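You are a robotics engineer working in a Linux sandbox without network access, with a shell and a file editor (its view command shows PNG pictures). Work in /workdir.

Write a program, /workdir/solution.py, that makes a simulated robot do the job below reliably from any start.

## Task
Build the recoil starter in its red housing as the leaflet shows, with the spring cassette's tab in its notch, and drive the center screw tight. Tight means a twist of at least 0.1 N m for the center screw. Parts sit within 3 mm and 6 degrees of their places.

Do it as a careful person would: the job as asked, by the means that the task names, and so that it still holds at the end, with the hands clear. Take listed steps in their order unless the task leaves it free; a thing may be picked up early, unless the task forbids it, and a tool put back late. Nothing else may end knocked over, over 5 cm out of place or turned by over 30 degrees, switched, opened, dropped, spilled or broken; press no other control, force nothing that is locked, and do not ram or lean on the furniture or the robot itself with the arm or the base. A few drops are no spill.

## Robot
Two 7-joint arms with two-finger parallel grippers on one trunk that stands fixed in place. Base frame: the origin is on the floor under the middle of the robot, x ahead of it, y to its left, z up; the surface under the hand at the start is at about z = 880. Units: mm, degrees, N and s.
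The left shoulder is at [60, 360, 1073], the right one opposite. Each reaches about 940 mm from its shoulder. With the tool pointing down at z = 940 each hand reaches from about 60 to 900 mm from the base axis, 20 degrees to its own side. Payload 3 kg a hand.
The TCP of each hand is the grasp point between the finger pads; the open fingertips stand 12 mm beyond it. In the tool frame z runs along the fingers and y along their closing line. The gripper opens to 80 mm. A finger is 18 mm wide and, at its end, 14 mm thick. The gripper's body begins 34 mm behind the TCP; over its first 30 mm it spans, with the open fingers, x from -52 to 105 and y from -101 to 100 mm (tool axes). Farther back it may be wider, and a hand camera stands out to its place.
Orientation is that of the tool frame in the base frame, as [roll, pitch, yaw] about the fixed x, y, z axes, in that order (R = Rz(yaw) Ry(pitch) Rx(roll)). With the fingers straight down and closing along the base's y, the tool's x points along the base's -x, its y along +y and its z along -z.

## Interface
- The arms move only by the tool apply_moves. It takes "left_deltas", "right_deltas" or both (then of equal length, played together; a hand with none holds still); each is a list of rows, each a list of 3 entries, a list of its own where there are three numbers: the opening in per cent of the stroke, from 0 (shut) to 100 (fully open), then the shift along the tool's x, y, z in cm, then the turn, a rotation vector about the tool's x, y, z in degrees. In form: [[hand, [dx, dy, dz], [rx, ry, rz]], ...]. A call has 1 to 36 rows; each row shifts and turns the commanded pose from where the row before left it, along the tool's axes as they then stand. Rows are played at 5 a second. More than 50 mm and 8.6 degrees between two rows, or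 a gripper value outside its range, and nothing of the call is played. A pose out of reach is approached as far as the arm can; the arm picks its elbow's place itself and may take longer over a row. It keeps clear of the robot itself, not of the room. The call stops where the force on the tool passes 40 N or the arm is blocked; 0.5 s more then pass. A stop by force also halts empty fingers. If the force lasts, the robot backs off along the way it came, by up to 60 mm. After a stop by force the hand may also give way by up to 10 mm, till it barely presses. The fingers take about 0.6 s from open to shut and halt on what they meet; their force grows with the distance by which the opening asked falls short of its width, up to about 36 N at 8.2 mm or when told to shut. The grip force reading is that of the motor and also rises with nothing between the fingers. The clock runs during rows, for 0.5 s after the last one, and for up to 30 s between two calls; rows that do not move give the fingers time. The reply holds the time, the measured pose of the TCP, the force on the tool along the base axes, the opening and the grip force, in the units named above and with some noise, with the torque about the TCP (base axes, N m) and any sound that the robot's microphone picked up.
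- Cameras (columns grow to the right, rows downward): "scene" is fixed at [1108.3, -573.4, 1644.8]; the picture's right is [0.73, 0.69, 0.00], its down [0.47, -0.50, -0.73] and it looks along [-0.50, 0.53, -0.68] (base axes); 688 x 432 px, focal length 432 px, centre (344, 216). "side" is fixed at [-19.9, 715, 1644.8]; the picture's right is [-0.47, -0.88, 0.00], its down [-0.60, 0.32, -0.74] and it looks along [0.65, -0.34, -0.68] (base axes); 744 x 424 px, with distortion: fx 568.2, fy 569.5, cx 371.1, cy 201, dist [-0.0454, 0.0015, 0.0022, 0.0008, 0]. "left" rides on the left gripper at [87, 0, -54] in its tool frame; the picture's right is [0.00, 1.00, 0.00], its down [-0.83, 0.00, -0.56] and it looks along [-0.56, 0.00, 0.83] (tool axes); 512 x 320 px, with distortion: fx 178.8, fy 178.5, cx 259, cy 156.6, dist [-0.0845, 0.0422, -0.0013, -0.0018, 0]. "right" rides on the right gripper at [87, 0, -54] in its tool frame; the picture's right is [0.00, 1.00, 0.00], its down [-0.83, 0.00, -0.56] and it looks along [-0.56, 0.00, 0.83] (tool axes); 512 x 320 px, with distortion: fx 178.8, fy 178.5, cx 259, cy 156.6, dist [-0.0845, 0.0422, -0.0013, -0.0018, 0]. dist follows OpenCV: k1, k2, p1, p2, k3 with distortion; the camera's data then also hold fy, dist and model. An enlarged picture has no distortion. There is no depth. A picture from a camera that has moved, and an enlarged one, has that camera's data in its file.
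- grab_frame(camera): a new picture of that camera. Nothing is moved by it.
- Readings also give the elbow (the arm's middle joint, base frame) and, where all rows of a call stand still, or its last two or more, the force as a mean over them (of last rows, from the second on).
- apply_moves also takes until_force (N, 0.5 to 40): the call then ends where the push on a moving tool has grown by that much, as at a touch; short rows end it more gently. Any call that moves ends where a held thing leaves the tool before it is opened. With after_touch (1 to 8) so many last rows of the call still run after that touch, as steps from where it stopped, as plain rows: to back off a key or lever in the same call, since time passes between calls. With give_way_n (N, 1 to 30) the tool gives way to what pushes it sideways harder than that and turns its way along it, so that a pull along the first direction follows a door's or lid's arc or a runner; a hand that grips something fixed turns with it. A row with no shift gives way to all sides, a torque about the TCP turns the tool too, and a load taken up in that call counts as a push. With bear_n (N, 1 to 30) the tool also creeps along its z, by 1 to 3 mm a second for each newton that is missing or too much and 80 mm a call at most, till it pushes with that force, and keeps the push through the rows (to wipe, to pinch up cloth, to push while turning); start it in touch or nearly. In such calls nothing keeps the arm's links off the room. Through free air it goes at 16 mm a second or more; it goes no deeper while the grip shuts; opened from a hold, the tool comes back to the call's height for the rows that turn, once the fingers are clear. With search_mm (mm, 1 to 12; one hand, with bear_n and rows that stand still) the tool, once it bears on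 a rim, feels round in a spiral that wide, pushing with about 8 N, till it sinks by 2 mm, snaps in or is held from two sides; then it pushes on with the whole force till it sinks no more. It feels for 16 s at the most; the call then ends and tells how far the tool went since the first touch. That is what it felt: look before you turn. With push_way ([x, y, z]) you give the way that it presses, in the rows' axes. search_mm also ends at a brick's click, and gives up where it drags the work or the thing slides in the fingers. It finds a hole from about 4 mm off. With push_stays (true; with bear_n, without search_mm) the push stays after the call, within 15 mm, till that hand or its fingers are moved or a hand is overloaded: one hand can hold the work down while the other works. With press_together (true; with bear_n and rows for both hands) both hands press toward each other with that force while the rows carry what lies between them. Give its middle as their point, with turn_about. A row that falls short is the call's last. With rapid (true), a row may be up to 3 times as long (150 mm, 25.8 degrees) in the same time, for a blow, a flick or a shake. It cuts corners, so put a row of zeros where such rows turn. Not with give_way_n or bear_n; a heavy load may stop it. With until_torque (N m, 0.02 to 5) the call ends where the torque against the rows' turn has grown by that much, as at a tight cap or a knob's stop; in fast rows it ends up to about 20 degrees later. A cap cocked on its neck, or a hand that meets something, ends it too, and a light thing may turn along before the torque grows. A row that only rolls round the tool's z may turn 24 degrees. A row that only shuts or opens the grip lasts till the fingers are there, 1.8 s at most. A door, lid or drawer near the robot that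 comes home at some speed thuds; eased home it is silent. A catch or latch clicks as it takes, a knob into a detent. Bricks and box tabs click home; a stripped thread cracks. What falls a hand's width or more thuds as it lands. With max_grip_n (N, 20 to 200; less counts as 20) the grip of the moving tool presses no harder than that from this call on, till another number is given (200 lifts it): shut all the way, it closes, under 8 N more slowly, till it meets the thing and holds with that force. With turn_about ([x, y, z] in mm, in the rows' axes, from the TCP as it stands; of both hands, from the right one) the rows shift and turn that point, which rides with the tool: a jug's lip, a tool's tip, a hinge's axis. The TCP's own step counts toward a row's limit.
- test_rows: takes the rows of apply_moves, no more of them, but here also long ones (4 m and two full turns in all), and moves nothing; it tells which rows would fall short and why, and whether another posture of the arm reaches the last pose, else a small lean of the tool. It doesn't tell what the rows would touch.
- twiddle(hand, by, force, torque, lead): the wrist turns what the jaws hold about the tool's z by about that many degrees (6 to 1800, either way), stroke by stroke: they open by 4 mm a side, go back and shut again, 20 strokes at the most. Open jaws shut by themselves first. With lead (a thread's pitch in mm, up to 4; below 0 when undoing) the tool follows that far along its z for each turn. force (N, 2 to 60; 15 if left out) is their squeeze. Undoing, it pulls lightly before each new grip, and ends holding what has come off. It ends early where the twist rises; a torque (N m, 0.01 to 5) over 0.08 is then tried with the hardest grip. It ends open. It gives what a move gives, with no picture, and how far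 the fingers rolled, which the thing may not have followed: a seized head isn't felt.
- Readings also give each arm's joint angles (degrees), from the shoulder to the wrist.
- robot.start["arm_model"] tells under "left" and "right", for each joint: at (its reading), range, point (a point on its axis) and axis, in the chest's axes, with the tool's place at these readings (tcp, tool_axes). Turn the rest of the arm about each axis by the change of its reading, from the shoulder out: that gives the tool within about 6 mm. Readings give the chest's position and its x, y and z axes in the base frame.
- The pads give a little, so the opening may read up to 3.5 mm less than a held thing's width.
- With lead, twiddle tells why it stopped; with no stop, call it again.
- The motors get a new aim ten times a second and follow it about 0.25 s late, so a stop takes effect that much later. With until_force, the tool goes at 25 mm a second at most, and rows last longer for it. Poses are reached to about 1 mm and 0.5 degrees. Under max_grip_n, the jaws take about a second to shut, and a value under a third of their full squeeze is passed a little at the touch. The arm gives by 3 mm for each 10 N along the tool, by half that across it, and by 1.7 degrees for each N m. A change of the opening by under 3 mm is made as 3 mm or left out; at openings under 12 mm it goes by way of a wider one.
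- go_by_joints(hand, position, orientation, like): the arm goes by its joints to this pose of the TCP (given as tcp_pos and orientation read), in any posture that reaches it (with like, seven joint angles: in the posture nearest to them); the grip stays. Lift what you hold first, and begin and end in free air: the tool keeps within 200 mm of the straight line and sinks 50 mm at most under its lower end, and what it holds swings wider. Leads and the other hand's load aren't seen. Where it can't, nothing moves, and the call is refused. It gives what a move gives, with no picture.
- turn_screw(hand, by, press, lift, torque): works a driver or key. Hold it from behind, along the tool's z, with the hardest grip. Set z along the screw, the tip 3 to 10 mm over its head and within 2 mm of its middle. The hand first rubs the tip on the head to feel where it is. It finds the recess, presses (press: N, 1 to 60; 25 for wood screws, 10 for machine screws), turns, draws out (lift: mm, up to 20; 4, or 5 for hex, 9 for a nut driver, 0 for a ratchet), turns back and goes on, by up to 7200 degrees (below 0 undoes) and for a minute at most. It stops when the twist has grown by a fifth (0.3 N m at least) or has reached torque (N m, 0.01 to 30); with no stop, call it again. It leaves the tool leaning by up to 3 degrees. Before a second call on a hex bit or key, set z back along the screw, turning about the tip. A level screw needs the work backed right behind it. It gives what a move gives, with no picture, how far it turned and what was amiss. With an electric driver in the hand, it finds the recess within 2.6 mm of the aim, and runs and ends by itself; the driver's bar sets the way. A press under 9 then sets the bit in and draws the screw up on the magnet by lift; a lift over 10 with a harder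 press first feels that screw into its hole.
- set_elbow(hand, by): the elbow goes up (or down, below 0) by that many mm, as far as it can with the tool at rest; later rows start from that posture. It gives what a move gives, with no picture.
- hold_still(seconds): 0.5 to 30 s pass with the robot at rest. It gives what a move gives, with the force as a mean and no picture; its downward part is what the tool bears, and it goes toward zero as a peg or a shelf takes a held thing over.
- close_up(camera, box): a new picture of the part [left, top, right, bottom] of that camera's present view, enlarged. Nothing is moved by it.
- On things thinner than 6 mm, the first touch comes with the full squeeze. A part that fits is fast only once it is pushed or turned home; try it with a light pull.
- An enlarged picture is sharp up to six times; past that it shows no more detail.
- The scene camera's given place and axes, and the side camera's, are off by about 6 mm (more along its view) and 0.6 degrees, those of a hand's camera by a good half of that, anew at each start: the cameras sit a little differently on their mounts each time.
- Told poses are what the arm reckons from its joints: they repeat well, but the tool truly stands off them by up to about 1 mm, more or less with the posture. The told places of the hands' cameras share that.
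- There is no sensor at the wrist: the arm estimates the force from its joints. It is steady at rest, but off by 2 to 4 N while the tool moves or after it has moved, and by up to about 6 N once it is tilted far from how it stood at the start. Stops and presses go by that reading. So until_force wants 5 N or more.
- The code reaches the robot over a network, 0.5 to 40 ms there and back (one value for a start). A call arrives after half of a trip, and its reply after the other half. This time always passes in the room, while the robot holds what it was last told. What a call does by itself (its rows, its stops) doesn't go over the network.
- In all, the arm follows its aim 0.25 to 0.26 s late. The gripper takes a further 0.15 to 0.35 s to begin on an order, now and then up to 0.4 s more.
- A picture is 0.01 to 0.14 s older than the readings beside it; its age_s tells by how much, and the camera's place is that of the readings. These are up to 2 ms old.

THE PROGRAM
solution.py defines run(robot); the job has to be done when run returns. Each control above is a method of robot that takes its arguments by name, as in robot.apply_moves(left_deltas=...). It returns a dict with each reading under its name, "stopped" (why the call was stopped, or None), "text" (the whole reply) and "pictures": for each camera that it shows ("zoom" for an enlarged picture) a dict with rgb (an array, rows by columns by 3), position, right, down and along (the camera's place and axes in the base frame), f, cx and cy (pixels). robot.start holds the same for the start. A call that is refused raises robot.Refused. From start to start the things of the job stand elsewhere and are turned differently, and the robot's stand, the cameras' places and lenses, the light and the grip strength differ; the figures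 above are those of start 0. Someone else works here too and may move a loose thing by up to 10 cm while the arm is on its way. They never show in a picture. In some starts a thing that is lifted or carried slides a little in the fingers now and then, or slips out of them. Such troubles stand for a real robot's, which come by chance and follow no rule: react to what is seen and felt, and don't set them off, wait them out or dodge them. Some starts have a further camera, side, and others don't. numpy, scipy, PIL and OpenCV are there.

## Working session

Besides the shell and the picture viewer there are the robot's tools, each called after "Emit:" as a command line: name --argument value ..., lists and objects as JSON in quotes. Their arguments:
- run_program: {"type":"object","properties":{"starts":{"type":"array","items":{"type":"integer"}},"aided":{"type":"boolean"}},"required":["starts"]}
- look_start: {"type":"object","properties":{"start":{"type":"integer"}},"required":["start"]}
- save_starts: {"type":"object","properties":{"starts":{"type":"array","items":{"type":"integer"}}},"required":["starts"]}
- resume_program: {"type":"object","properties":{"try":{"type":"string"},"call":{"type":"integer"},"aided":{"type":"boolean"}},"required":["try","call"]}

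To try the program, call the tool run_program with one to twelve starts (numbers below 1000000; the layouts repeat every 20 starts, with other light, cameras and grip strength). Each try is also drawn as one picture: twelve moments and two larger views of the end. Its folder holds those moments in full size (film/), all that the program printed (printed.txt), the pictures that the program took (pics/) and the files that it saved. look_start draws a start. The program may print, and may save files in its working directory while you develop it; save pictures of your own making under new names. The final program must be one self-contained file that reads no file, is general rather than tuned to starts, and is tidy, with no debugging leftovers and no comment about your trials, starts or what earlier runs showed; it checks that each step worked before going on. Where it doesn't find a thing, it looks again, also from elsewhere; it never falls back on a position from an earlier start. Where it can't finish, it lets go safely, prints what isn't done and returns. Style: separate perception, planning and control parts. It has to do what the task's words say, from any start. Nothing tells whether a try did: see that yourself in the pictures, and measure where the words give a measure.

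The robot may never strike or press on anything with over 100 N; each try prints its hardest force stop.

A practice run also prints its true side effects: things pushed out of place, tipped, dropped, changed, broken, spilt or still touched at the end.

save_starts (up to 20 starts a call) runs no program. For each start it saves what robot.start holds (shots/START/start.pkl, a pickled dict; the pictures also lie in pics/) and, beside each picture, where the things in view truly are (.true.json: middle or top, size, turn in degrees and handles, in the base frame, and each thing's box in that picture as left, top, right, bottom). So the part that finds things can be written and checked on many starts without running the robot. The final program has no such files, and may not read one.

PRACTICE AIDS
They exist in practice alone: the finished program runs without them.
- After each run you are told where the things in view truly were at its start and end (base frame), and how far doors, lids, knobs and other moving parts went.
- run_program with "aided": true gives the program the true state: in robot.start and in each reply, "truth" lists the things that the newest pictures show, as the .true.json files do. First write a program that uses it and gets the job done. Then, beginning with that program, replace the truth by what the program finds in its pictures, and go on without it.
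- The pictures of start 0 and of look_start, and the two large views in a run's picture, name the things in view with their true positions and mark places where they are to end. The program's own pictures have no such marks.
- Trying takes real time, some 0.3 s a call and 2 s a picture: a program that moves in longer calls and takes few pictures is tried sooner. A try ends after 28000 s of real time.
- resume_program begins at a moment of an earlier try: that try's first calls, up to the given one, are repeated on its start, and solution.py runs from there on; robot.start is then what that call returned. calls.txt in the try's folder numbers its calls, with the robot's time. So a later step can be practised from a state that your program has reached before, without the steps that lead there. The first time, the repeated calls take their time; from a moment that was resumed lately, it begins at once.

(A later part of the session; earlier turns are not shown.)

```bash
cd /workdir; python3 -c "
import json,glob,pickle
for i in range(20):
    T={}
    for f in glob.glob(f'shots/{i}/pics/*.true.json'):
        for t in json.load(open(f))['things']:
            T[(t['name'],tuple(t.get('centre',t.get('top',[0]))))]=t
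    s=pickle.load(open(f'shots/{i}/start.pkl','rb'))
    print(i, list(s['pictures']), s['left_tcp_pos'], s['left_orientation'],s['right_tcp_pos'], s['chest position'])
    print('   ', '; '.join(f\"{k[0].split()[-1]} {[int(c) for c in k[1]]} {t.get('yaw')}\" for k,t in sorted(T.items())))
    print('   ', [ [int(x) for x in t.get('size',[])] for k,t in sorted(T.items())]) if i<4 else 0
    for k,t in T.items():
        if 'yaw' not in t and i<3: print(t)
"
```

```text
0 ['scene', 'right', 'left', 'side'] [567.2, 137.7, 1185.5] [-180.0, -0.1, 179.9] [478.0, -307.7, 1174.7] [-0.1, -0.1, 1073.0]
    screwdriver [694, -248, 904] -90.0; collar [838, -210, 894] -90.0; plate [840, -300, 894] -90.0; reel [768, 162, 902] -70.0; cassette [785, 268, 894] -35.0; housing [777, -1, 915] -90.0; board [768, -20, 903] -90.0; pawl [772, -220, 902] -90.0; pawl [772, -172, 902] -90.0
    [[204, 34, 31], [23, 23, 10], [54, 54, 11], [116, 116, 26], [56, 66, 10], [200, 169, 52], [690, 224, 47], [9, 30, 17], [9, 30, 17]]
1 ['scene', 'right', 'left', 'side'] [660.6, 139.7, 1138.3] [-180.0, 0.0, 180.0] [519.3, -349.8, 1199.5] [-0.0, -0.1, 1072.9]
    cap [1100, 220, 1107] 90.0; screwdriver [694, -248, 904] -90.0; collar [838, -210, 894] -90.0; plate [840, -300, 894] -90.0; block [770, -590, 915] 100.0; reel [768, 162, 902] -70.0; cassette [785, 268, 894] -35.0; housing [777, -1, 915] -90.0; board [768, -20, 903] -90.0; pawl [772, -220, 902] -90.0; pawl [772, -172, 902] -90.0; inflator [988, -50, 961] -90.0; chuck [990, -130, 1022] -90.0; dial [922, 5, 940] None; button [929, -50, 928] None
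    [[86, 86, 18], [204, 34, 31], [23, 23, 10], [54, 54, 11], [120, 45, 70], [116, 116, 26], [56, 66, 10], [200, 169, 52], [690, 224, 47], [9, 30, 17], [9, 30, 17], [220, 113, 163], [25, 25, 36], [], []]
{'name': 'tire inflator pressure dial', 'centre': [922.0, 5.0, 940.0], 'handles': [[919.0, 5.0, 940.0]], 'moves': 'turns', 'axis': [1.0, 0.0, 0.0], 'pivot': [932.0, 5.0, 940.0], 'now': 0.0, 'shut_open': [0.0, 120.0], 'box': [190, 215, 205, 228]}
{'name': 'tire inflator start button', 'centre': [929.0, -50.0, 928.0], 'handles': [[925.0, -50.0, 928.0]], 'moves': 'slides', 'axis': [1.0, 0.0, 0.0], 'now': -0.0, 'shut_open': [0.0, 4.0]}
2 ['scene', 'right', 'left', 'side'] [473.6, 104.8, 1210.4] [180.0, 0.0, 180.0] [539.7, -348.7, 1212.8] [0.0, 0.0, 1073.1]
    screwdriver [694, -248, 904] -90.0; collar [838, -210, 894] -90.0; plate [840, -300, 894] -90.0; block [770, -590, 915] 100.0; reel [768, 162, 902] -70.0; cassette [785, 268, 894] -35.0; housing [777, -1, 915] -90.0; pawl [772, -220, 902] -90.0; pawl [772, -172, 902] -90.0
    [[204, 34, 31], [23, 23, 10], [54, 54, 11], [120, 45, 70], [116, 116, 26], [56, 66, 10], [200, 169, 52], [9, 30, 17], [9, 30, 17]]
3 ['scene', 'right', 'left', 'side'] [628.0, 189.0, 1205.1] [-180.0, 0.0, 180.0] [481.7, -246.7, 1193.8] [-0.0, -0.2, 1073.1]
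    screwdriver [694, -248, 904] -90.0; collar [838, -210, 894] -90.0; plate [840, -300, 894] -90.0; reel [768, 162, 902] -70.0; cassette [785, 268, 894] -35.0; housing [777, -1, 915] -90.0; board [768, -20, 903] -90.0; pawl [772, -220, 902] -90.0; pawl [772, -172, 902] -90.0; dial [922, 5, 940] None
    [[204, 34, 31], [23, 23, 10], [54, 54, 11], [116, 116, 26], [56, 66, 10], [200, 169, 52], [690, 224, 47], [9, 30, 17], [9, 30, 17], []]
4 ['scene', 'right', 'left', 'side'] [616.7, 197.7, 1181.5] [180.0, 0.0, 180.0] [485.5, -307.9, 1138.2] [0.0, -0.2, 1073.0]
    screw [768, -270, 902] -90.0; screwdriver [694, -248, 904] -90.0; collar [838, -210, 894] -90.0; plate [840, -300, 894] -90.0; reel [768, 162, 902] -70.0; cassette [785, 268, 894] -35.0; housing [777, -1, 915] -90.0; board [768, -20, 903] -90.0; pawl [772, -220, 902] -90.0; pawl [772, -172, 902] -90.0; dial [922, 5, 940] None
5 ['scene', 'right', 'left', 'side'] [524.8, 222.6, 1158.7] [-180.0, 0.0, -179.9] [567.6, -283.5, 1139.4] [0.1, 0.0, 1073.0]
    screw [768, -270, 902] -90.0; screwdriver [694, -248, 904] -90.0; collar [838, -210, 894] -90.0; plate [840, -300, 894] -90.0; block [770, -590, 915] 100.0; reel [768, 162, 902] -70.0; cassette [785, 268, 894] -35.0; housing [777, -1, 915] -90.0; board [768, -20, 903] -90.0; pawl [772, -220, 902] -90.0; pawl [772, -172, 902] -90.0
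6 ['scene', 'right', 'left', 'side'] [498.4, 150.0, 1160.8] [-180.0, 0.0, -179.9] [582.6, -373.0, 1180.4] [0.1, 0.1, 1073.0]
    screwdriver [694, -248, 904] -90.0; collar [838, -210, 894] -90.0; plate [840, -300, 894] -90.0; block [770, -590, 915] 100.0; reel [768, 162, 902] -70.0; cassette [785, 268, 894] -35.0; housing [777, -1, 915] -90.0; board [768, -20, 903] -90.0; pawl [772, -220, 902] -90.0; pawl [772, -172, 902] -90.0
7 ['scene', 'right', 'left', 'side'] [536.2, 193.3, 1158.7] [180.0, 0.0, -179.9] [631.1, -287.7, 1195.9] [-0.0, -0.1, 1072.9]
    screw [768, -270, 902] -90.0; screwdriver [694, -248, 904] -90.0; collar [838, -210, 894] -90.0; plate [840, -300, 894] -90.0; block [770, -590, 915] 100.0; reel [768, 162, 902] -70.0; cassette [785, 268, 894] -35.0; housing [777, -1, 915] -90.0; board [768, -20, 903] -90.0; pawl [772, -220, 902] -90.0; pawl [772, -172, 902] -90.0; chuck [990, -130, 1022] -90.0; hose [991, -254, 942] None
8 ['scene', 'right', 'left', 'side'] [658.3, 166.5, 1147.1] [-180.0, 0.0, -179.9] [502.0, -281.4, 1134.3] [0.2, 0.0, 1073.1]
    cap [1100, 220, 1107] 90.0; screwdriver [694, -248, 904] -90.0; collar [838, -210, 894] -90.0; plate [840, -300, 894] -90.0; reel [768, 162, 902] -70.0; cassette [785, 268, 894] -35.0; housing [777, -1, 915] -90.0; board [768, -20, 903] -90.0; pawl [772, -220, 902] -90.0; pawl [772, -172, 902] -90.0; inflator [988, -50, 961] -90.0; dial [922, 5, 940] None; button [929, -50, 928] None
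9 ['scene', 'right', 'left', 'side'] [533.6, 189.5, 1161.5] [-180.0, 0.0, -180.0] [497.6, -244.4, 1188.7] [-0.0, 0.1, 1072.9]
    screwdriver [694, -248, 904] -90.0; collar [838, -210, 894] -90.0; plate [840, -300, 894] -90.0; reel [768, 162, 902] -70.0; cassette [785, 268, 894] -35.0; housing [777, -1, 915] -90.0; board [768, -20, 903] -90.0; pawl [772, -220, 902] -90.0; pawl [772, -172, 902] -90.0
10 ['scene', 'right', 'left', 'side'] [529.0, 206.5, 1220.7] [179.9, 0.0, 180.0] [568.8, -315.4, 1174.1] [-0.0, 0.1, 1072.9]
    screw [768, -270, 902] -90.0; screwdriver [694, -248, 904] -90.0; collar [838, -210, 894] -90.0; plate [840, -300, 894] -90.0; block [770, -590, 915] 100.0; reel [768, 162, 902] -70.0; cassette [785, 268, 894] -35.0; pawl [772, -220, 902] -90.0; pawl [772, -172, 902] -90.0
11 ['scene', 'right', 'left', 'side'] [631.7, 199.3, 1236.9] [-180.0, 0.0, 180.0] [568.9, -384.3, 1183.4] [0.1, -0.0, 1073.0]
    screw [768, -270, 902] -90.0; screwdriver [694, -248, 904] -90.0; collar [838, -210, 894] -90.0; plate [840, -300, 894] -90.0; block [770, -590, 915] 100.0; reel [768, 162, 902] -70.0; cassette [785, 268, 894] -35.0; housing [777, -1, 915] -90.0; board [768, -20, 903] -90.0; pawl [772, -220, 902] -90.0; pawl [772, -172, 902] -90.0
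12 ['scene', 'right', 'left', 'side'] [516.8, 128.5, 1168.8] [-180.0, 0.0, 180.0] [551.4, -288.2, 1144.4] [-0.1, 0.0, 1073.0]
    screwdriver [694, -248, 904] -90.0; collar [838, -210, 894] -90.0; plate [840, -300, 894] -90.0; block [770, -590, 915] 100.0; reel [768, 162, 902] -70.0; cassette [785, 268, 894] -35.0; housing [777, -1, 915] -90.0; board [768, -20, 903] -90.0; pawl [772, -220, 902] -90.0; pawl [772, -172, 902] -90.0
13 ['scene', 'right', 'left', 'side'] [557.3, 178.9, 1137.2] [-180.0, 0.0, -179.9] [584.3, -293.7, 1226.7] [0.3, 0.1, 1073.0]
    screw [768, -270, 902] -90.0; screwdriver [694, -248, 904] -90.0; collar [838, -210, 894] -90.0; plate [840, -300, 894] -90.0; reel [768, 162, 902] -70.0; cassette [785, 268, 894] -35.0; housing [777, -1, 915] -90.0; board [768, -20, 903] -90.0; pawl [772, -220, 902] -90.0; pawl [772, -172, 902] -90.0; dial [922, 5, 940] None
14 ['scene', 'right', 'left', 'side'] [635.4, 252.4, 1208.3] [180.0, 0.0, -180.0] [517.5, -239.5, 1159.4] [0.0, 0.0, 1073.1]
    screwdriver [694, -248, 904] -90.0; collar [838, -210, 894] -90.0; plate [840, -300, 894] -90.0; reel [768, 162, 902] -70.0; cassette [785, 268, 894] -35.0; housing [777, -1, 915] -90.0; board [768, -20, 903] -90.0; leaflet [680, 594, 1013] -77.0; pawl [772, -220, 902] -90.0; pawl [772, -172, 902] -90.0
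15 ['scene', 'right', 'left', 'side'] [661.8, 155.4, 1145.8] [-180.0, 0.1, -179.9] [475.5, -285.9, 1229.9] [0.2, 0.0, 1073.0]
    cap [1100, 220, 1107] 90.0; screw [768, -270, 902] -90.0; screwdriver [694, -248, 904] -90.0; collar [838, -210, 894] -90.0; plate [840, -300, 894] -90.0; reel [768, 162, 902] -70.0; cassette [785, 268, 894] -35.0; housing [777, -1, 915] -90.0; board [768, -20, 903] -90.0; pawl [772, -220, 902] -90.0; pawl [772, -172, 902] -90.0; inflator [988, -50, 961] -90.0; dial [922, 5, 940] None; button [929, -50, 928] None
16 ['scene', 'right', 'left', 'side'] [548.1, 125.4, 1146.4] [-180.0, 0.0, -179.9] [614.3, -258.4, 1196.2] [0.0, 0.1, 1073.2]
    screwdriver [694, -248, 904] -90.0; collar [838, -210, 894] -90.0; plate [840, -300, 894] -90.0; reel [768, 162, 902] -70.0; cassette [785, 268, 894] -35.0; housing [777, -1, 915] -90.0; board [768, -20, 903] -90.0; pawl [772, -220, 902] -90.0; pawl [772, -172, 902] -90.0; chuck [990, -130, 1022] -90.0; dial [922, 5, 940] None
17 ['scene', 'right', 'left', 'side'] [622.6, 211.8, 1207.0] [180.0, 0.1, -179.9] [579.0, -346.6, 1144.4] [0.0, 0.1, 1073.0]
    screw [768, -270, 902] -90.0; screwdriver [694, -248, 904] -90.0; collar [838, -210, 894] -90.0; plate [840, -300, 894] -90.0; block [770, -590, 915] 100.0; reel [768, 162, 902] -70.0; cassette [785, 268, 894] -35.0; housing [777, -1, 915] -90.0; board [768, -20, 903] -90.0; pawl [772, -220, 902] -90.0; pawl [772, -172, 902] -90.0
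18 ['scene', 'right', 'left', 'side'] [468.6, 125.2, 1202.9] [180.0, 0.0, -180.0] [566.4, -363.8, 1202.3] [0.1, 0.1, 1073.3]
    screw [768, -270, 902] -90.0; screwdriver [694, -248, 904] -90.0; collar [838, -210, 894] -90.0; plate [840, -300, 894] -90.0; block [770, -590, 915] 100.0; reel [768, 162, 902] -70.0; cassette [785, 268, 894] -35.0; pawl [772, -220, 902] -90.0; pawl [772, -172, 902] -90.0
19 ['scene', 'right', 'left', 'side'] [642.6, 145.4, 1143.5] [-180.0, 0.1, 179.9] [559.8, -253.3, 1218.3] [-0.1, -0.0, 1073.1]
    screwdriver [694, -248, 904] -90.0; collar [838, -210, 894] -90.0; plate [840, -300, 894] -90.0; reel [768, 162, 902] -70.0; cassette [785, 268, 894] -35.0; housing [777, -1, 915] -90.0; board [768, -20, 903] -90.0; pawl [772, -220, 902] -90.0; pawl [772, -172, 902] -90.0; inflator [988, -50, 961] -90.0; dial [922, 5, 940] None; button [929, -50, 928] None
```

```bash
cd /workdir; cat > solution.py <<'EOF'
import numpy as np, cv2
def run(robot):
    r = robot.close_up(camera="scene", box=[50, 15, 290, 175])
    print(r["text"]); print({k:(v if k!='rgb' else v.shape) for k,v in r["pictures"]["zoom"].items()})
    for b in ([55,40,135,100],[120,40,200,100],[190,45,270,105],[65,80,145,140],[125,80,205,140],[190,85,270,145],[75,115,155,175],[125,115,205,175],[190,115,270,175],[410,160,500,250],[310,130,420,210],[490,200,610,310]):
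        r = robot.close_up(camera="scene", box=b)
        print({k:(v if k!='rgb' else v.shape) for k,v in r["pictures"]["zoom"].items()})
EOF
```

```text
(no output)
```

Emit:
run_program --starts '[2]'

```text
start 2: the program ran to its end; ended at 0 s after 13 calls; force stops 0; side effects: none; picture: runs/002_start2/film.png
truly, at the start (base frame, mm): spring cassette middle [785.0, 268.0, 894.0], turned -35.0 degrees; rope reel middle [768.0, 162.0, 902.0], turned -70.0 degrees; starter pawl middle [772.0, -172.0, 902.0], turned -90.0 degrees; starter pawl middle [772.0, -220.0, 902.0], turned -90.0 degrees; friction collar middle [838.0, -210.0, 894.0], turned -90.0 degrees; friction plate middle [840.0, -300.0, 894.0], turned -90.0 degrees; cross screwdriver middle [694.0, -248.0, 904.0], turned -90.0 degrees; maple block middle [770.0, -590.0, 915.0], turned 100.0 degrees; starter housing middle [777.0, -1.0, 915.0], turned -90.0 degrees
truly, at the end (base frame, mm): spring cassette middle [785.0, 268.0, 894.0], turned -35.0 degrees; rope reel middle [768.0, 162.0, 902.0], turned -70.0 degrees; starter pawl middle [772.0, -172.0, 902.0], turned -90.0 degrees; starter pawl middle [772.0, -220.0, 902.0], turned -90.0 degrees; friction collar middle [838.0, -210.0, 894.0], turned -90.0 degrees; friction plate middle [840.0, -300.0, 894.0], turned -90.0 degrees; center screw middle [768.0, -270.0, 902.0], turned -90.0 degrees; cross screwdriver middle [694.0, -248.0, 904.0], turned -90.0 degrees; maple block middle [770.0, -590.0, 915.0], turned 100.0 degrees; starter housing middle [777.0, -1.0, 915.0], turned -90.0 degrees
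4,  0.    ]), 'down': array([-0.8508, -0.4039, -0.3362]), 'along': array([ 0.3037,  0.1442, -0.9418]), 'f': 3834.6, 'cx': 1164.8, 'cy': 1231.2, 'age_s': 0.053, 'rgb': (432, 688, 3)}
{'position': array([ 303.7,    8.6, 2010.7]), 'right': array([ 0.4288, -0.9034,  0.    ]), 'down': array([-0.8508, -0.4039, -0.3362]), 'along': array([ 0.3037,  0.1442, -0.9418]), 'f': 3834.6, 'cx': 2064.8, 'cy': 979.2, 'age_s': 0.073, 'rgb': (432, 688, 3)}
{'position': array([ 303.7,    8.6, 2010.7]), 'right': array([ 0.4288, -0.9034,  0.    ]), 'down': array([-0.8508, -0.4039, -0.3362]), 'along': array([ 0.3037,  0.1442, -0.9418]), 'f': 3834.6, 'cx': 1632.8, 'cy': 979.2, 'age_s': 0.103, 'rgb': (432, 688, 3)}
{'position': array([ 303.7,    8.6, 2010.7]), 'right': array([ 0.4288, -0.9034,  0.    ]), 'down': array([-0.8508, -0.4039, -0.3362]), 'along': array([ 0.3037,  0.1442, -0.9418]), 'f': 3834.6, 'cx': 1164.8, 'cy': 943.2, 'age_s': 0.047, 'rgb': (432, 688, 3)}
{'position': array([ 303.7,    8.6, 2010.7]), 'right': array([ 0.4288, -0.9034,  0.    ]), 'down': array([-0.8508, -0.4039, -0.3362]), 'along': array([ 0.3037,  0.1442, -0.9418]), 'f': 3834.6, 'cx': 1992.8, 'cy': 727.2, 'age_s': 0.077, 'rgb': (432, 688, 3)}
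{'position': array([ 303.7,    8.6, 2010.7]), 'right': array([ 0.4288, -0.9034,  0.    ]), 'down': array([-0.8508, -0.4039, -0.3362]), 'along': array([ 0.3037,  0.1442, -0.9418]), 'f': 3834.6, 'cx': 1632.8, 'cy': 727.2, 'age_s': 0.097, 'rgb': (432, 688, 3)}
{'position': array([ 303.7,    8.6, 2010.7]), 'right': array([ 0.4288, -0.9034,  0.    ]), 'down': array([-0.8508, -0.4039, -0.3362]), 'along': array([ 0.3037,  0.1442, -0.9418]), 'f': 3834.6, 'cx': 1164.8, 'cy': 727.2, 'age_s': 0.06, 'rgb': (432, 688, 3)}
{'position': array([ 303.7,    8.6, 2010.7]), 'right': array([ 0.4288, -0.9034,  0.    ]), 'down': array([-0.8508, -0.4039, -0.3362]), 'along': array([ 0.3037,  0.1442, -0.9418]), 'f': 2556.4, 'cx': -188.8, 'cy': 268.8, 'age_s': 0.08, 'rgb': (432, 688, 3)}
{'position': array([ 303.7,    8.6, 2010.7]), 'right': array([ 0.4288, -0.9034,  0.    ]), 'down': array([-0.8508, -0.4039, -0.3362]), 'along': array([ 0.3037,  0.1442, -0.9418]), 'f': 2876.0, 'cx': 230.6, 'cy': 464.4, 'age_s': 0.043, 'rgb': (432, 688, 3)}
{'position': array([ 303.7,    8.6, 2010.7]), 'right': array([ 0.4288, -0.9034,  0.    ]), 'down': array([-0.8508, -0.4039, -0.3362]), 'along': array([ 0.3037,  0.1442, -0.9418]), 'f': 2091.6, 'cx': -465.0, 'cy': 62.8, 'age_s': 0.063, 'rgb': (432, 688, 3)}
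```

```bash
cd /workdir; ls -R runs/002_start2; cat runs/002_start2/calls.txt
```

```text
runs/002_start2:
calls.txt
film
film.png
pics
printed.txt
solution.py

runs/002_start2/film:
00_0s.png
01_0s.png
02_0s.png
03_0s.png
04_0s.png
05_0s.png
06_0s.png
07_0s.png
08_0s.png
09_0s.png
10_0s.png
11_0s.png

runs/002_start2/pics:
000_left.json
000_left.png
000_right.json
000_right.png
000_scene.json
000_scene.png
000_side.json
000_side.png
001_zoom.json
001_zoom.png
002_zoom.json
002_zoom.png
003_zoom.json
003_zoom.png
004_zoom.json
004_zoom.png
005_zoom.json
005_zoom.png
006_zoom.json
006_zoom.png
007_zoom.json
007_zoom.png
008_zoom.json
008_zoom.png
009_zoom.json
009_zoom.png
010_zoom.json
010_zoom.png
011_zoom.json
011_zoom.png
012_zoom.json
012_zoom.png
013_zoom.json
013_zoom.png
1 0.0 s close_up
2 0.1 s close_up
3 0.1 s close_up
4 0.1 s close_up
5 0.1 s close_up
6 0.2 s close_up
7 0.2 s close_up
8 0.2 s close_up
9 0.2 s close_up
10 0.2 s close_up
11 0.3 s close_up
12 0.3 s close_up
13 0.3 s close_up
```

View /workdir/runs/002_start2/film.png

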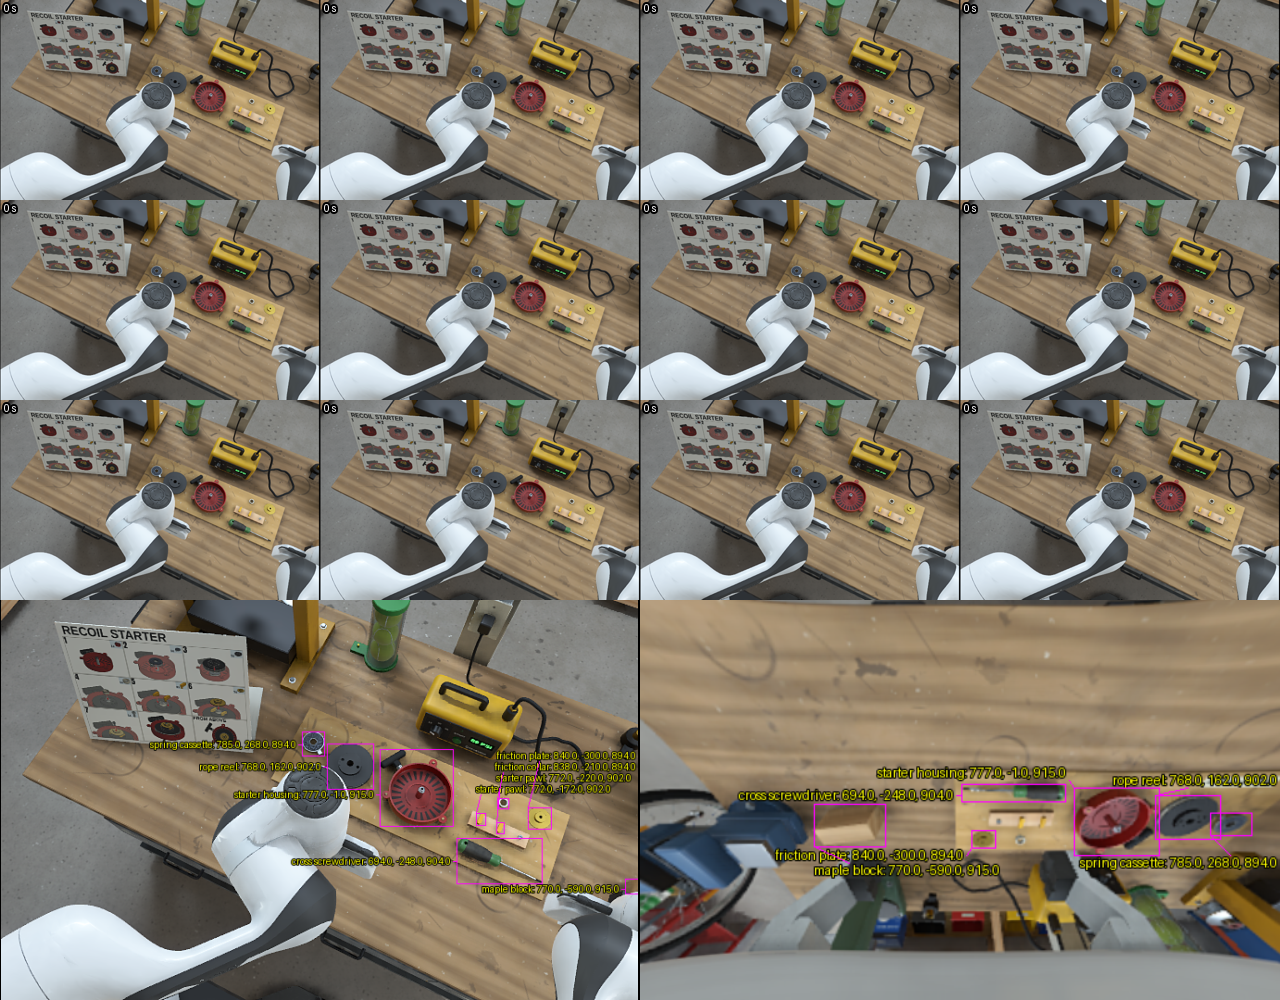

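```bash
cd /workdir; cat > mont.py <<'EOF'
import sys, cv2, numpy as np
def mont(files, out, cols=3, scale=1.0, label=True):
    ims=[cv2.imread(f) if isinstance(f,str) else f for f in files]
    h=max(i.shape[0] for i in ims); w=max(i.shape[1] for i in ims)
    tiles=[]
    for f,i in zip(files,ims):
        t=np.zeros((h,w,3),np.uint8); t[:i.shape[0],:i.shape[1]]=i
        if scale!=1: t=cv2.resize(t,None,fx=scale,fy=scale,interpolation=cv2.INTER_AREA if scale<1 else cv2.INTER_CUBIC)
        if label and isinstance(f,str): cv2.putText(t,f.split('/')[-1][:-4],(3,12),0,0.45,(255,0,255),1)
        tiles.append(t)
    while len(tiles)%cols: tiles.append(np.zeros_like(tiles[0]))
    cv2.imwrite(out,np.vstack([np.hstack(tiles[r:r+cols]) for r in range(0,len(tiles),cols)]))
if __name__=='__main__':
    mont(sys.argv[4:],sys.argv[1],int(sys.argv[2]),float(sys.argv[3]))
EOF
python3 mont.py pics/a.png 3 1 runs/002_start2/pics/00[2-9]_zoom.png runs/002_start2/pics/01[0-3]_zoom.png
```

```text
(no output)
```

View /workdir/pics/a.png

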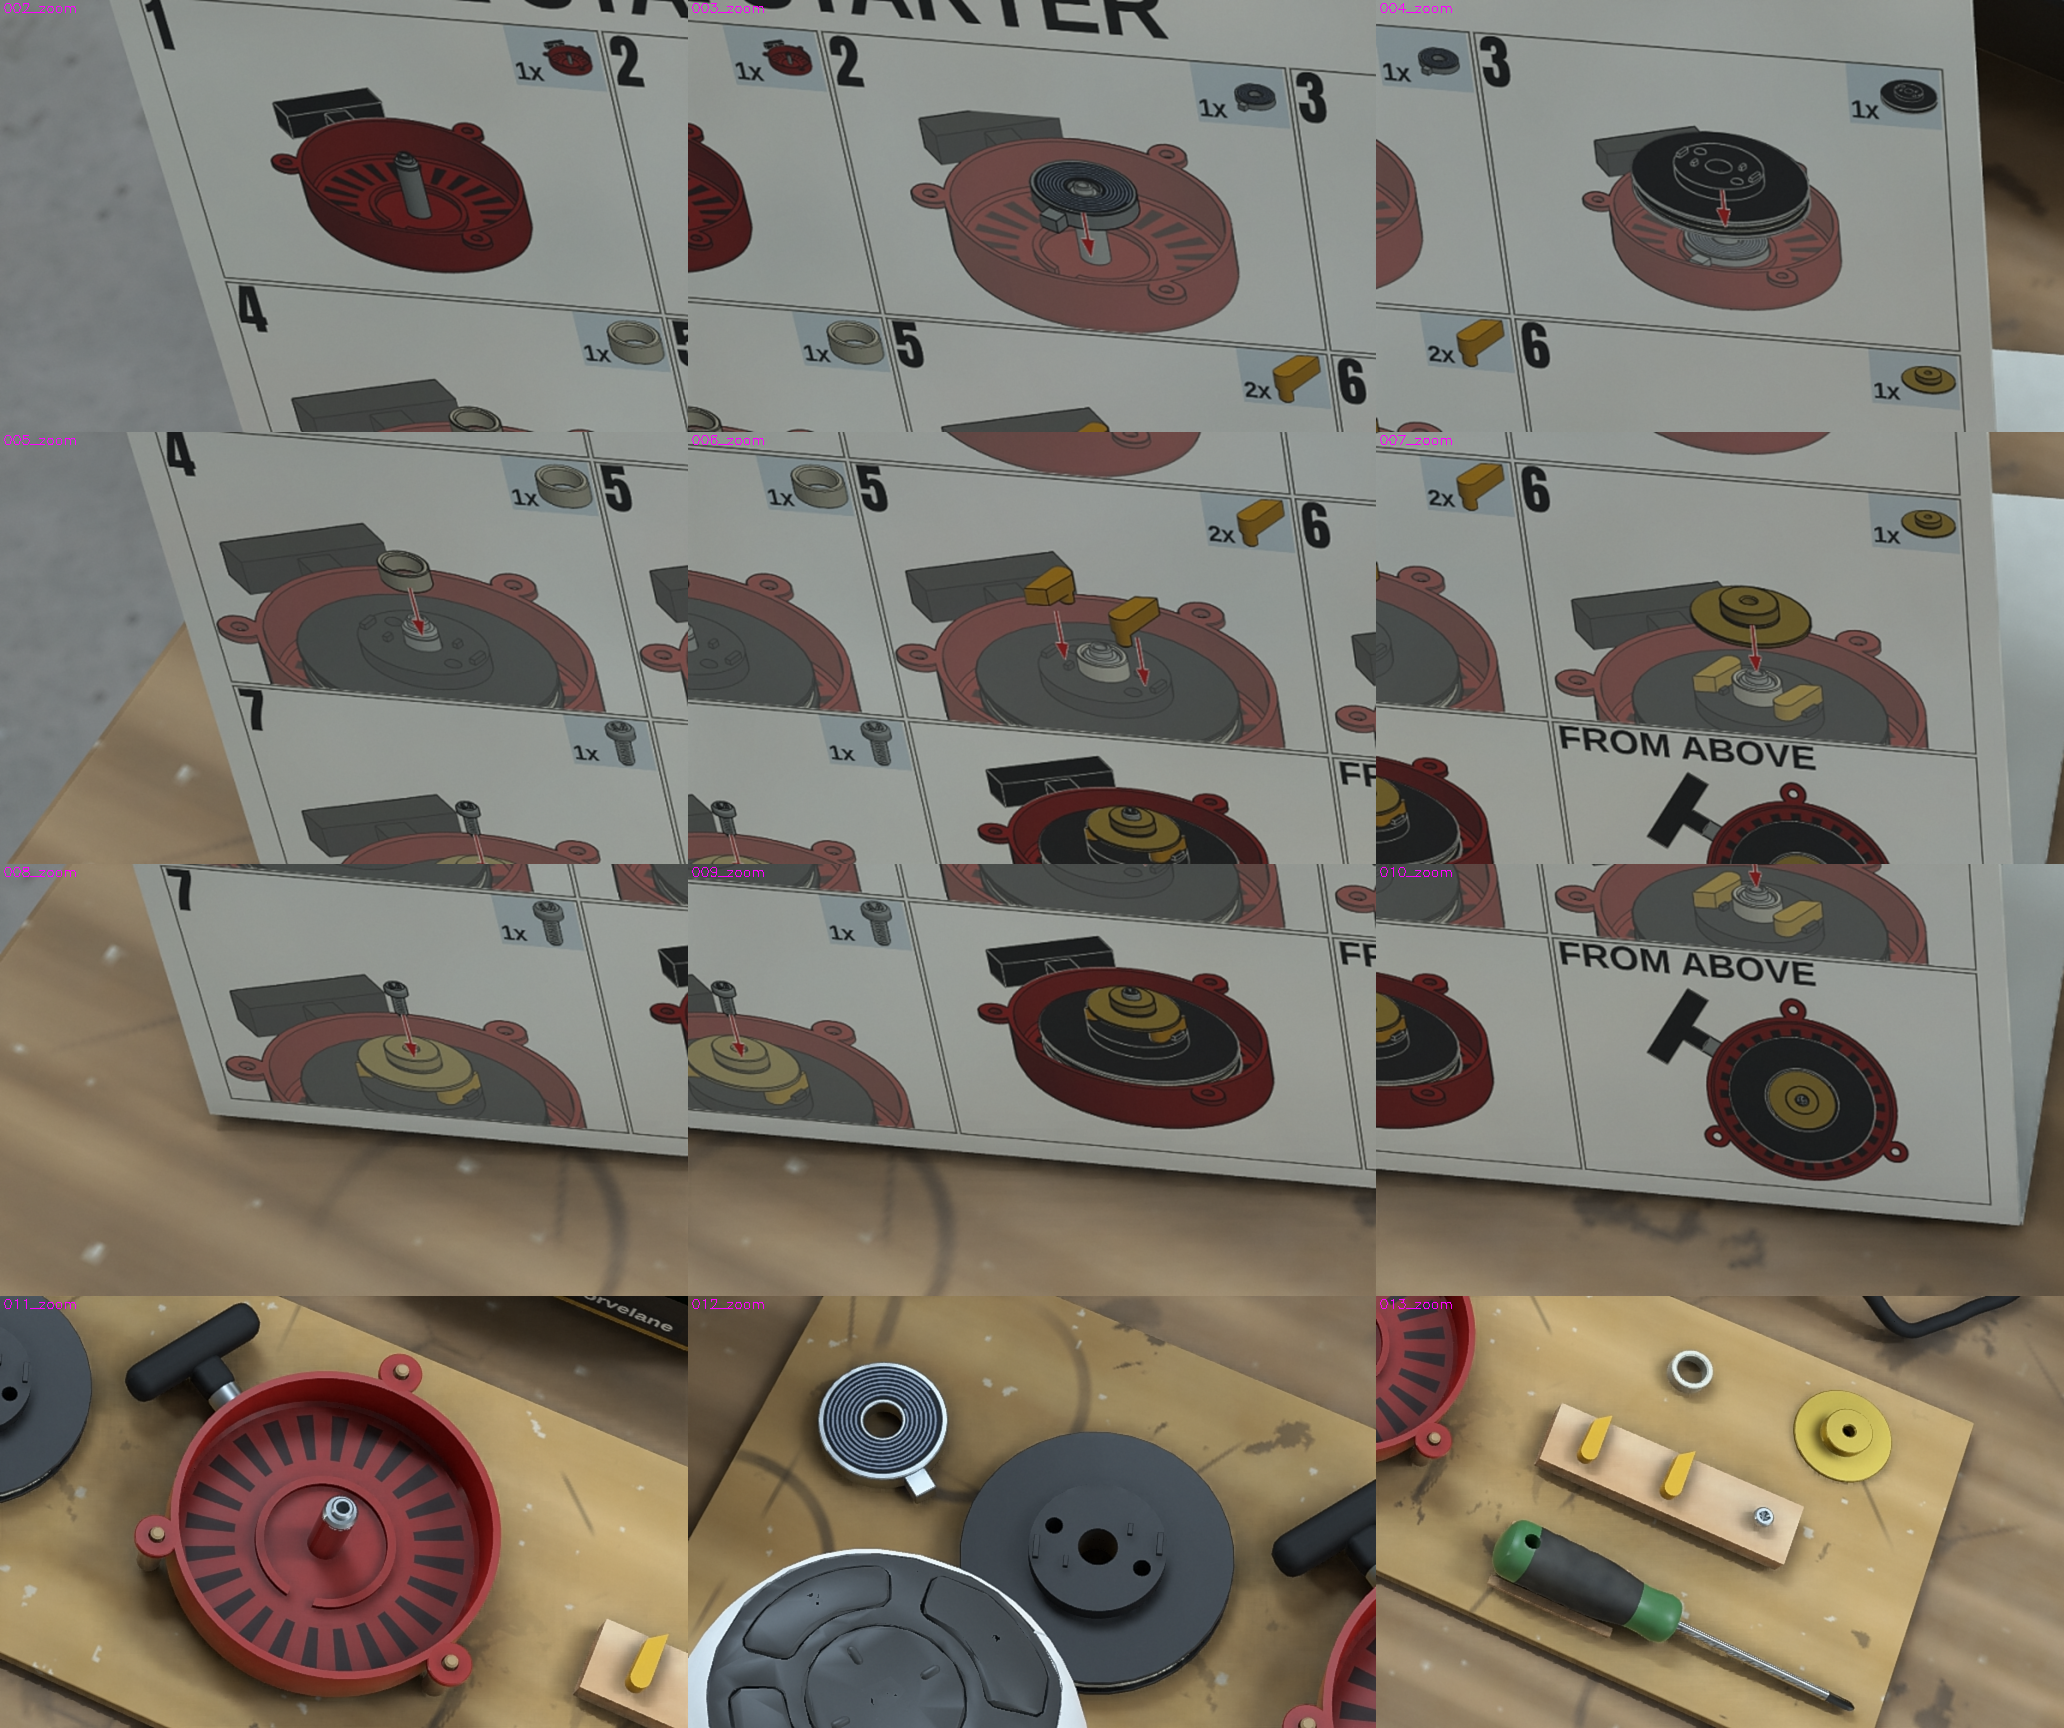

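```bash
cd /workdir; mkdir -p dev; cat > dev/base.py <<'EOF'
import numpy as np, cv2, pickle, time
from scipy.spatial.transform import Rotation as Rot

def down(yaw=0.0, lean=0.0):
    """Fingers down; at yaw 0 the camera is on the robot's side."""
    R0 = np.array([[-1., 0, 0], [0, 1, 0], [0, 0, -1]])
    return Rot.from_euler('z', yaw, degrees=True).as_matrix() @ R0 @ Rot.from_euler('y', -lean, degrees=True).as_matrix()

class Bot:
    def __init__(s, robot):
        s.robot = robot; s.r = robot.start
        s.open = {h: s.r[h + '_opening'] for h in ('left', 'right')}
    def pose(s, h):
        return np.array(s.r[h + '_tcp_pos'], float), Rot.from_euler('xyz', s.r[h + '_orientation'], degrees=True).as_matrix()
    def rows(s, h, p, R, step=45., turn=8., n=None):
        p0, R0 = s.pose(h)
        rv = Rot.from_matrix(R0.T @ R).as_rotvec(degrees=True)
        n = n or max(1, int(np.ceil(max(np.linalg.norm(p - p0) / step, np.linalg.norm(rv) / turn))))
        out = []
        for i in range(n):
            Ri = R0 @ Rot.from_rotvec(rv * i / n, degrees=True).as_matrix()
            out.append([min(100., s.open[h] / .8), list(map(float, Ri.T @ (p - p0) / n / 10)), list(map(float, rv / n))])
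        return out
    def go(s, h, p, R, opening=None, step=45., turn=8., **kw):
        if opening is not None: s.open[h] = opening
        p = np.array(p, float)
        t = time.time()
        s.r = s.robot.apply_moves(**{h + '_deltas': s.rows(h, p, R, step, turn)}, **kw)
        q, Q = s.pose(h)
        print(h, 'go', p.round(1), 'err', (q - p).round(1), Rot.from_matrix(Q @ R.T).as_rotvec(degrees=True).round(1), 'F', s.r[h + '_force'], 'J', s.r[h + '_joint angles'], s.r['stopped'], list(s.r.get('pictures', {})))
        return s.r
def project(c, P):
    d = np.asarray(P, float) - c['position']
    x, y, z = d @ c['right'], d @ c['down'], d @ c['along']
    x, y = x / z, y / z
    if c.get('dist') is not None:
        k1, k2, p1, p2, k3 = c['dist']; r2 = x * x + y * y; g = 1 + k1 * r2 + k2 * r2 * r2 + k3 * r2 ** 3
        x, y = x * g + 2 * p1 * x * y + p2 * (r2 + 2 * x * x), y * g + p1 * (r2 + 2 * y * y) + 2 * p2 * x * y
    return np.stack([c['cx'] + c['f'] * x, c['cy'] + c.get('fy', c['f']) * y], -1)
def zoom(b, h, P, half):
    c = b.r['pictures'][h] if h in b.r.get('pictures', {}) else b.robot.grab_frame(camera=h)['pictures'][h]
    u, v = project(c, P); w = half / np.linalg.norm(np.array(P) - c['position']) * c['f']
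    box = [int(u - w * 1.6), int(v - w), int(u + w * 1.6), int(v + w)]
    z = b.robot.close_up(camera=h, box=box)['pictures']['zoom']
    print('zoom', box, z['f'], z['cx'], z['cy'], z['rgb'].shape)
    return z
EOF
cat > dev/e1.py <<'EOF'
def run(robot):
    b = Bot(robot)
    b.go('left', [700, 268, 1050], down())
    print(b.r['text'])
    b.go('left', [785, 268, 1000], down(0, -20))
    zoom(b, 'left', [785, 268, 899], 45)
    b.go('left', [785, 268, 950], down(0, 0))
    zoom(b, 'left', [785, 268, 899], 45)
    b.go('left', [768, 162, 970], down(0, 0))
    zoom(b, 'left', [768, 162, 915], 65)
    zoom(b, 'left', [768, 162, 915], 32)
    b.go('left', [700, 162, 940], down(0, 15))
    zoom(b, 'left', [768, 162, 905], 45)
    b.go('left', [700, 162, 1000], down(0, 0))
    b.go('left', [700, 0, 1000], down(-25, 0))
    zoom(b, 'left', [768, -20, 910], 90)
    for z in (1000, 950, 910):
        r = robot.test_rows(left_deltas=b.rows('left', np.array([768, -20, z]), down(-25), n=1)); print(r['text'])
    b.go('left', [765, -15, 1000], down(-25, 0))
    zoom(b, 'left', [768, -20, 900], 45)
    b.go('left', [600, 250, 1100], down(0, 0))
    b.go('right', [700, -20, 1050], down(25, 0))
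    b.go('right', [700, -20, 1000], down(25, -20))
    zoom(b, 'right', [768, -20, 900], 90)
    zoom(b, 'right', [768, -20, 941], 20)
    b.go('right', [768, -20, 975], down(25, 0))
    zoom(b, 'right', [768, -20, 941], 20)
    b.go('right', [768, -200, 975], down(0, 0))
    zoom(b, 'right', [772, -172, 905], 20)
    zoom(b, 'right', [768, -270, 905], 20)
    b.go('right', [768, -270, 940], down(0, 0))
    zoom(b, 'right', [768, -270, 905], 12)
    zoom(b, 'right', [840, -300, 895], 25)
    zoom(b, 'right', [838, -210, 895], 15)
    zoom(b, 'right', [772, -220, 905], 20)
    b.go('right', [768, -248, 1020], down(0, 0))
    zoom(b, 'right', [694, -248, 905], 70)
    print(b.r['text'])
EOF
cat dev/base.py dev/e1.py > solution.py
```

```text
(no output)
```

Emit:
run_program --starts '[0]' --aided true

```text
start 0: the program crashed; ended at 25 s after 52 calls; force stops 0; side effects: none; picture: runs/003_start0/film.png
truly, at the start (base frame, mm): spring cassette middle [785.0, 268.0, 894.0], turned -35.0 degrees; rope reel middle [768.0, 162.0, 902.0], turned -70.0 degrees; starter pawl middle [772.0, -172.0, 902.0], turned -90.0 degrees; starter pawl middle [772.0, -220.0, 902.0], turned -90.0 degrees; friction collar middle [838.0, -210.0, 894.0], turned -90.0 degrees; friction plate middle [840.0, -300.0, 894.0], turned -90.0 degrees; cross screwdriver middle [694.0, -248.0, 904.0], turned -90.0 degrees; starter housing middle [777.0, -1.0, 915.0], turned -90.0 degrees; starter job board middle [768.0, -20.0, 903.0], turned -90.0 degrees
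truly, at the end (base frame, mm): spring cassette middle [785.0, 268.0, 894.0], turned -35.0 degrees; rope reel middle [768.0, 162.0, 902.0], turned -70.0 degrees; starter pawl middle [772.0, -172.0, 902.0], turned -90.0 degrees; starter pawl middle [772.0, -220.0, 902.0], turned -90.0 degrees; friction collar middle [838.0, -210.0, 894.0], turned -90.0 degrees; friction plate middle [840.0, -300.0, 894.0], turned -90.0 degrees; center screw middle [768.0, -270.0, 902.0], turned -90.0 degrees; cross screwdriver middle [694.0, -248.0, 904.0], turned -90.0 degrees; tire inflator hose middle [991.0, -254.0, 942.0]; tire inflator air chuck middle [990.0, -130.0, 1022.0], turned -90.0 degrees; starter job board middle [768.0, -20.0, 903.0], turned -90.0 degrees; tire inflator start button middle [929.0, -50.0, 928.0], slid to -0.0 (shut 0.0, open 4.0); starter housing middle [777.0, -1.0, 915.0], turned -90.0 degrees; tire inflator middle [988.0, -50.0, 961.0], turned -90.0 degrees; tire inflator pressure dial middle [922.0, 5.0, 940.0], turned to 0.0 degrees (shut 0.0, open 120.0); maple block middle [770.0, -590.0, 915.0], turned 100.0 degrees
truly, parts that move: tire inflator pressure dial turns from 0 (shut) to 120 (open) degrees: 0 at the start, 0 to 0 on the way, 0 at the end; tire inflator start button slides from 0 (shut) to 4 (open) mm: -0 at the start, -0 to -0 on the way, -0 at the end; locks drawer slides from 0 (shut) to 352 (open) mm: 0 at the start, 0 to 0 on the way, 0 at the end
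out the base axes)
every row is in reach
every row is in reach
left go [ 765.  -15. 1000.] err [-5.5 -0.4 -0.7] [ 0.4  0.1 -0.1] F [0.7, 2.1, 0.2] J [26.7, 63.7, 5.5, 28.6, -5.1, 88.1, 4.2] None []
zoom [187, 105, 329, 194] 630.1 258.9 185.2 (320, 512, 3)
left go [ 600.  250. 1100.] err [-0.2  1.1 -0.5] [-0.2 -0.1 -0.2] F [0.2, 0.1, -0.7] J [12.0, -0.8, -0.6, 115.2, 0.2, 65.4, 11.1] None []
right go [ 700.  -20. 1050.] err [-0.8  0.6  1.2] [-0.1 -0.  -0.2] F [0.5, 0.0, -0.3] J [17.3, 34.9, 15.4, 72.4, -9.1, 73.9, 7.7] None []
right go [ 700.  -20. 1000.] err [ 0.  -0.5  5.8] [ 1.1 -2.4  0.3] F [1.6, 0.6, -1.0] J [24.2, 64.0, 13.2, 25.2, -10.4, 108.6, 4.8] None []
zoom [121, 143, 350, 286] 381.6 306.7 29.5 (320, 512, 3)
zoom [200, 220, 260, 257] 1449.5 497.5 -521.2 (320, 512, 3)
right go [768. -20. 975.] err [-1.2 -0.1 -0.7] [ 0.   0.2 -0. ] F [-1.4, 0.5, -1.7] J [20.8, 54.5, 9.8, 49.3, -8.1, 76.9, 3.4] None []
zoom [213, 162, 306, 220] 965.0 252.5 -29.5 (320, 512, 3)
right go [ 768. -200.  975.] err [0.1 0.  0.7] [ 0.2 -0.2 -0.3] F [0.2, 0.6, -0.8] J [9.3, 37.0, 4.6, 79.0, -2.9, 63.9, 14.5] None []
zoom [255, 138, 329, 184] 1217.4 27.5 129.1 (320, 512, 3)
zoom [144, 136, 213, 179] 1272.8 840.6 152.1 (320, 512, 3)
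right go [ 768. -270.  940.] err [0.9 0.6 0.4] [0.  0.  0.4] F [-0.4, 0.6, -1.1] J [4.5, 36.9, 3.6, 84.4, -2.5, 58.7, 8.2] None []
zoom [231, 168, 287, 203] 1466.9 255.9 -79.5 (320, 512, 3)
zoom [190, 209, 266, 256] 1142.5 459.3 -338.0 (320, 512, 3)
zoom [299, 217, 343, 245] 1466.9 -268.9 -469.2 (320, 512, 3)
zoom [289, 164, 373, 217] 1030.2 -172.4 -43.2 (320, 512, 3)
right go [ 768. -248. 1020.] err [-0.3 -1.  -0.6] [-0.2  0.1 -0.2] F [0.1, 0.2, -1.9] J [6.1, 33.1, 3.8, 78.7, -2.4, 68.4, 10.4] None []
Traceback (most recent call last):
  File "solution.py", line 83, in run
    zoom(b, 'right', [694, -248, 905], 70)
    ~~~~^^^^^^^^^^^^^^^^^^^^^^^^^^^^^^^^^^
  File "solution.py", line 44, in zoom
    z = b.robot.close_up(camera=h, box=box)['pictures']['zoom']
        ~~~~~~~~~~~~~~~~^^^^^^^^^^^^^^^^^^^
Refused: -18 is not a number from 0 to 320
```

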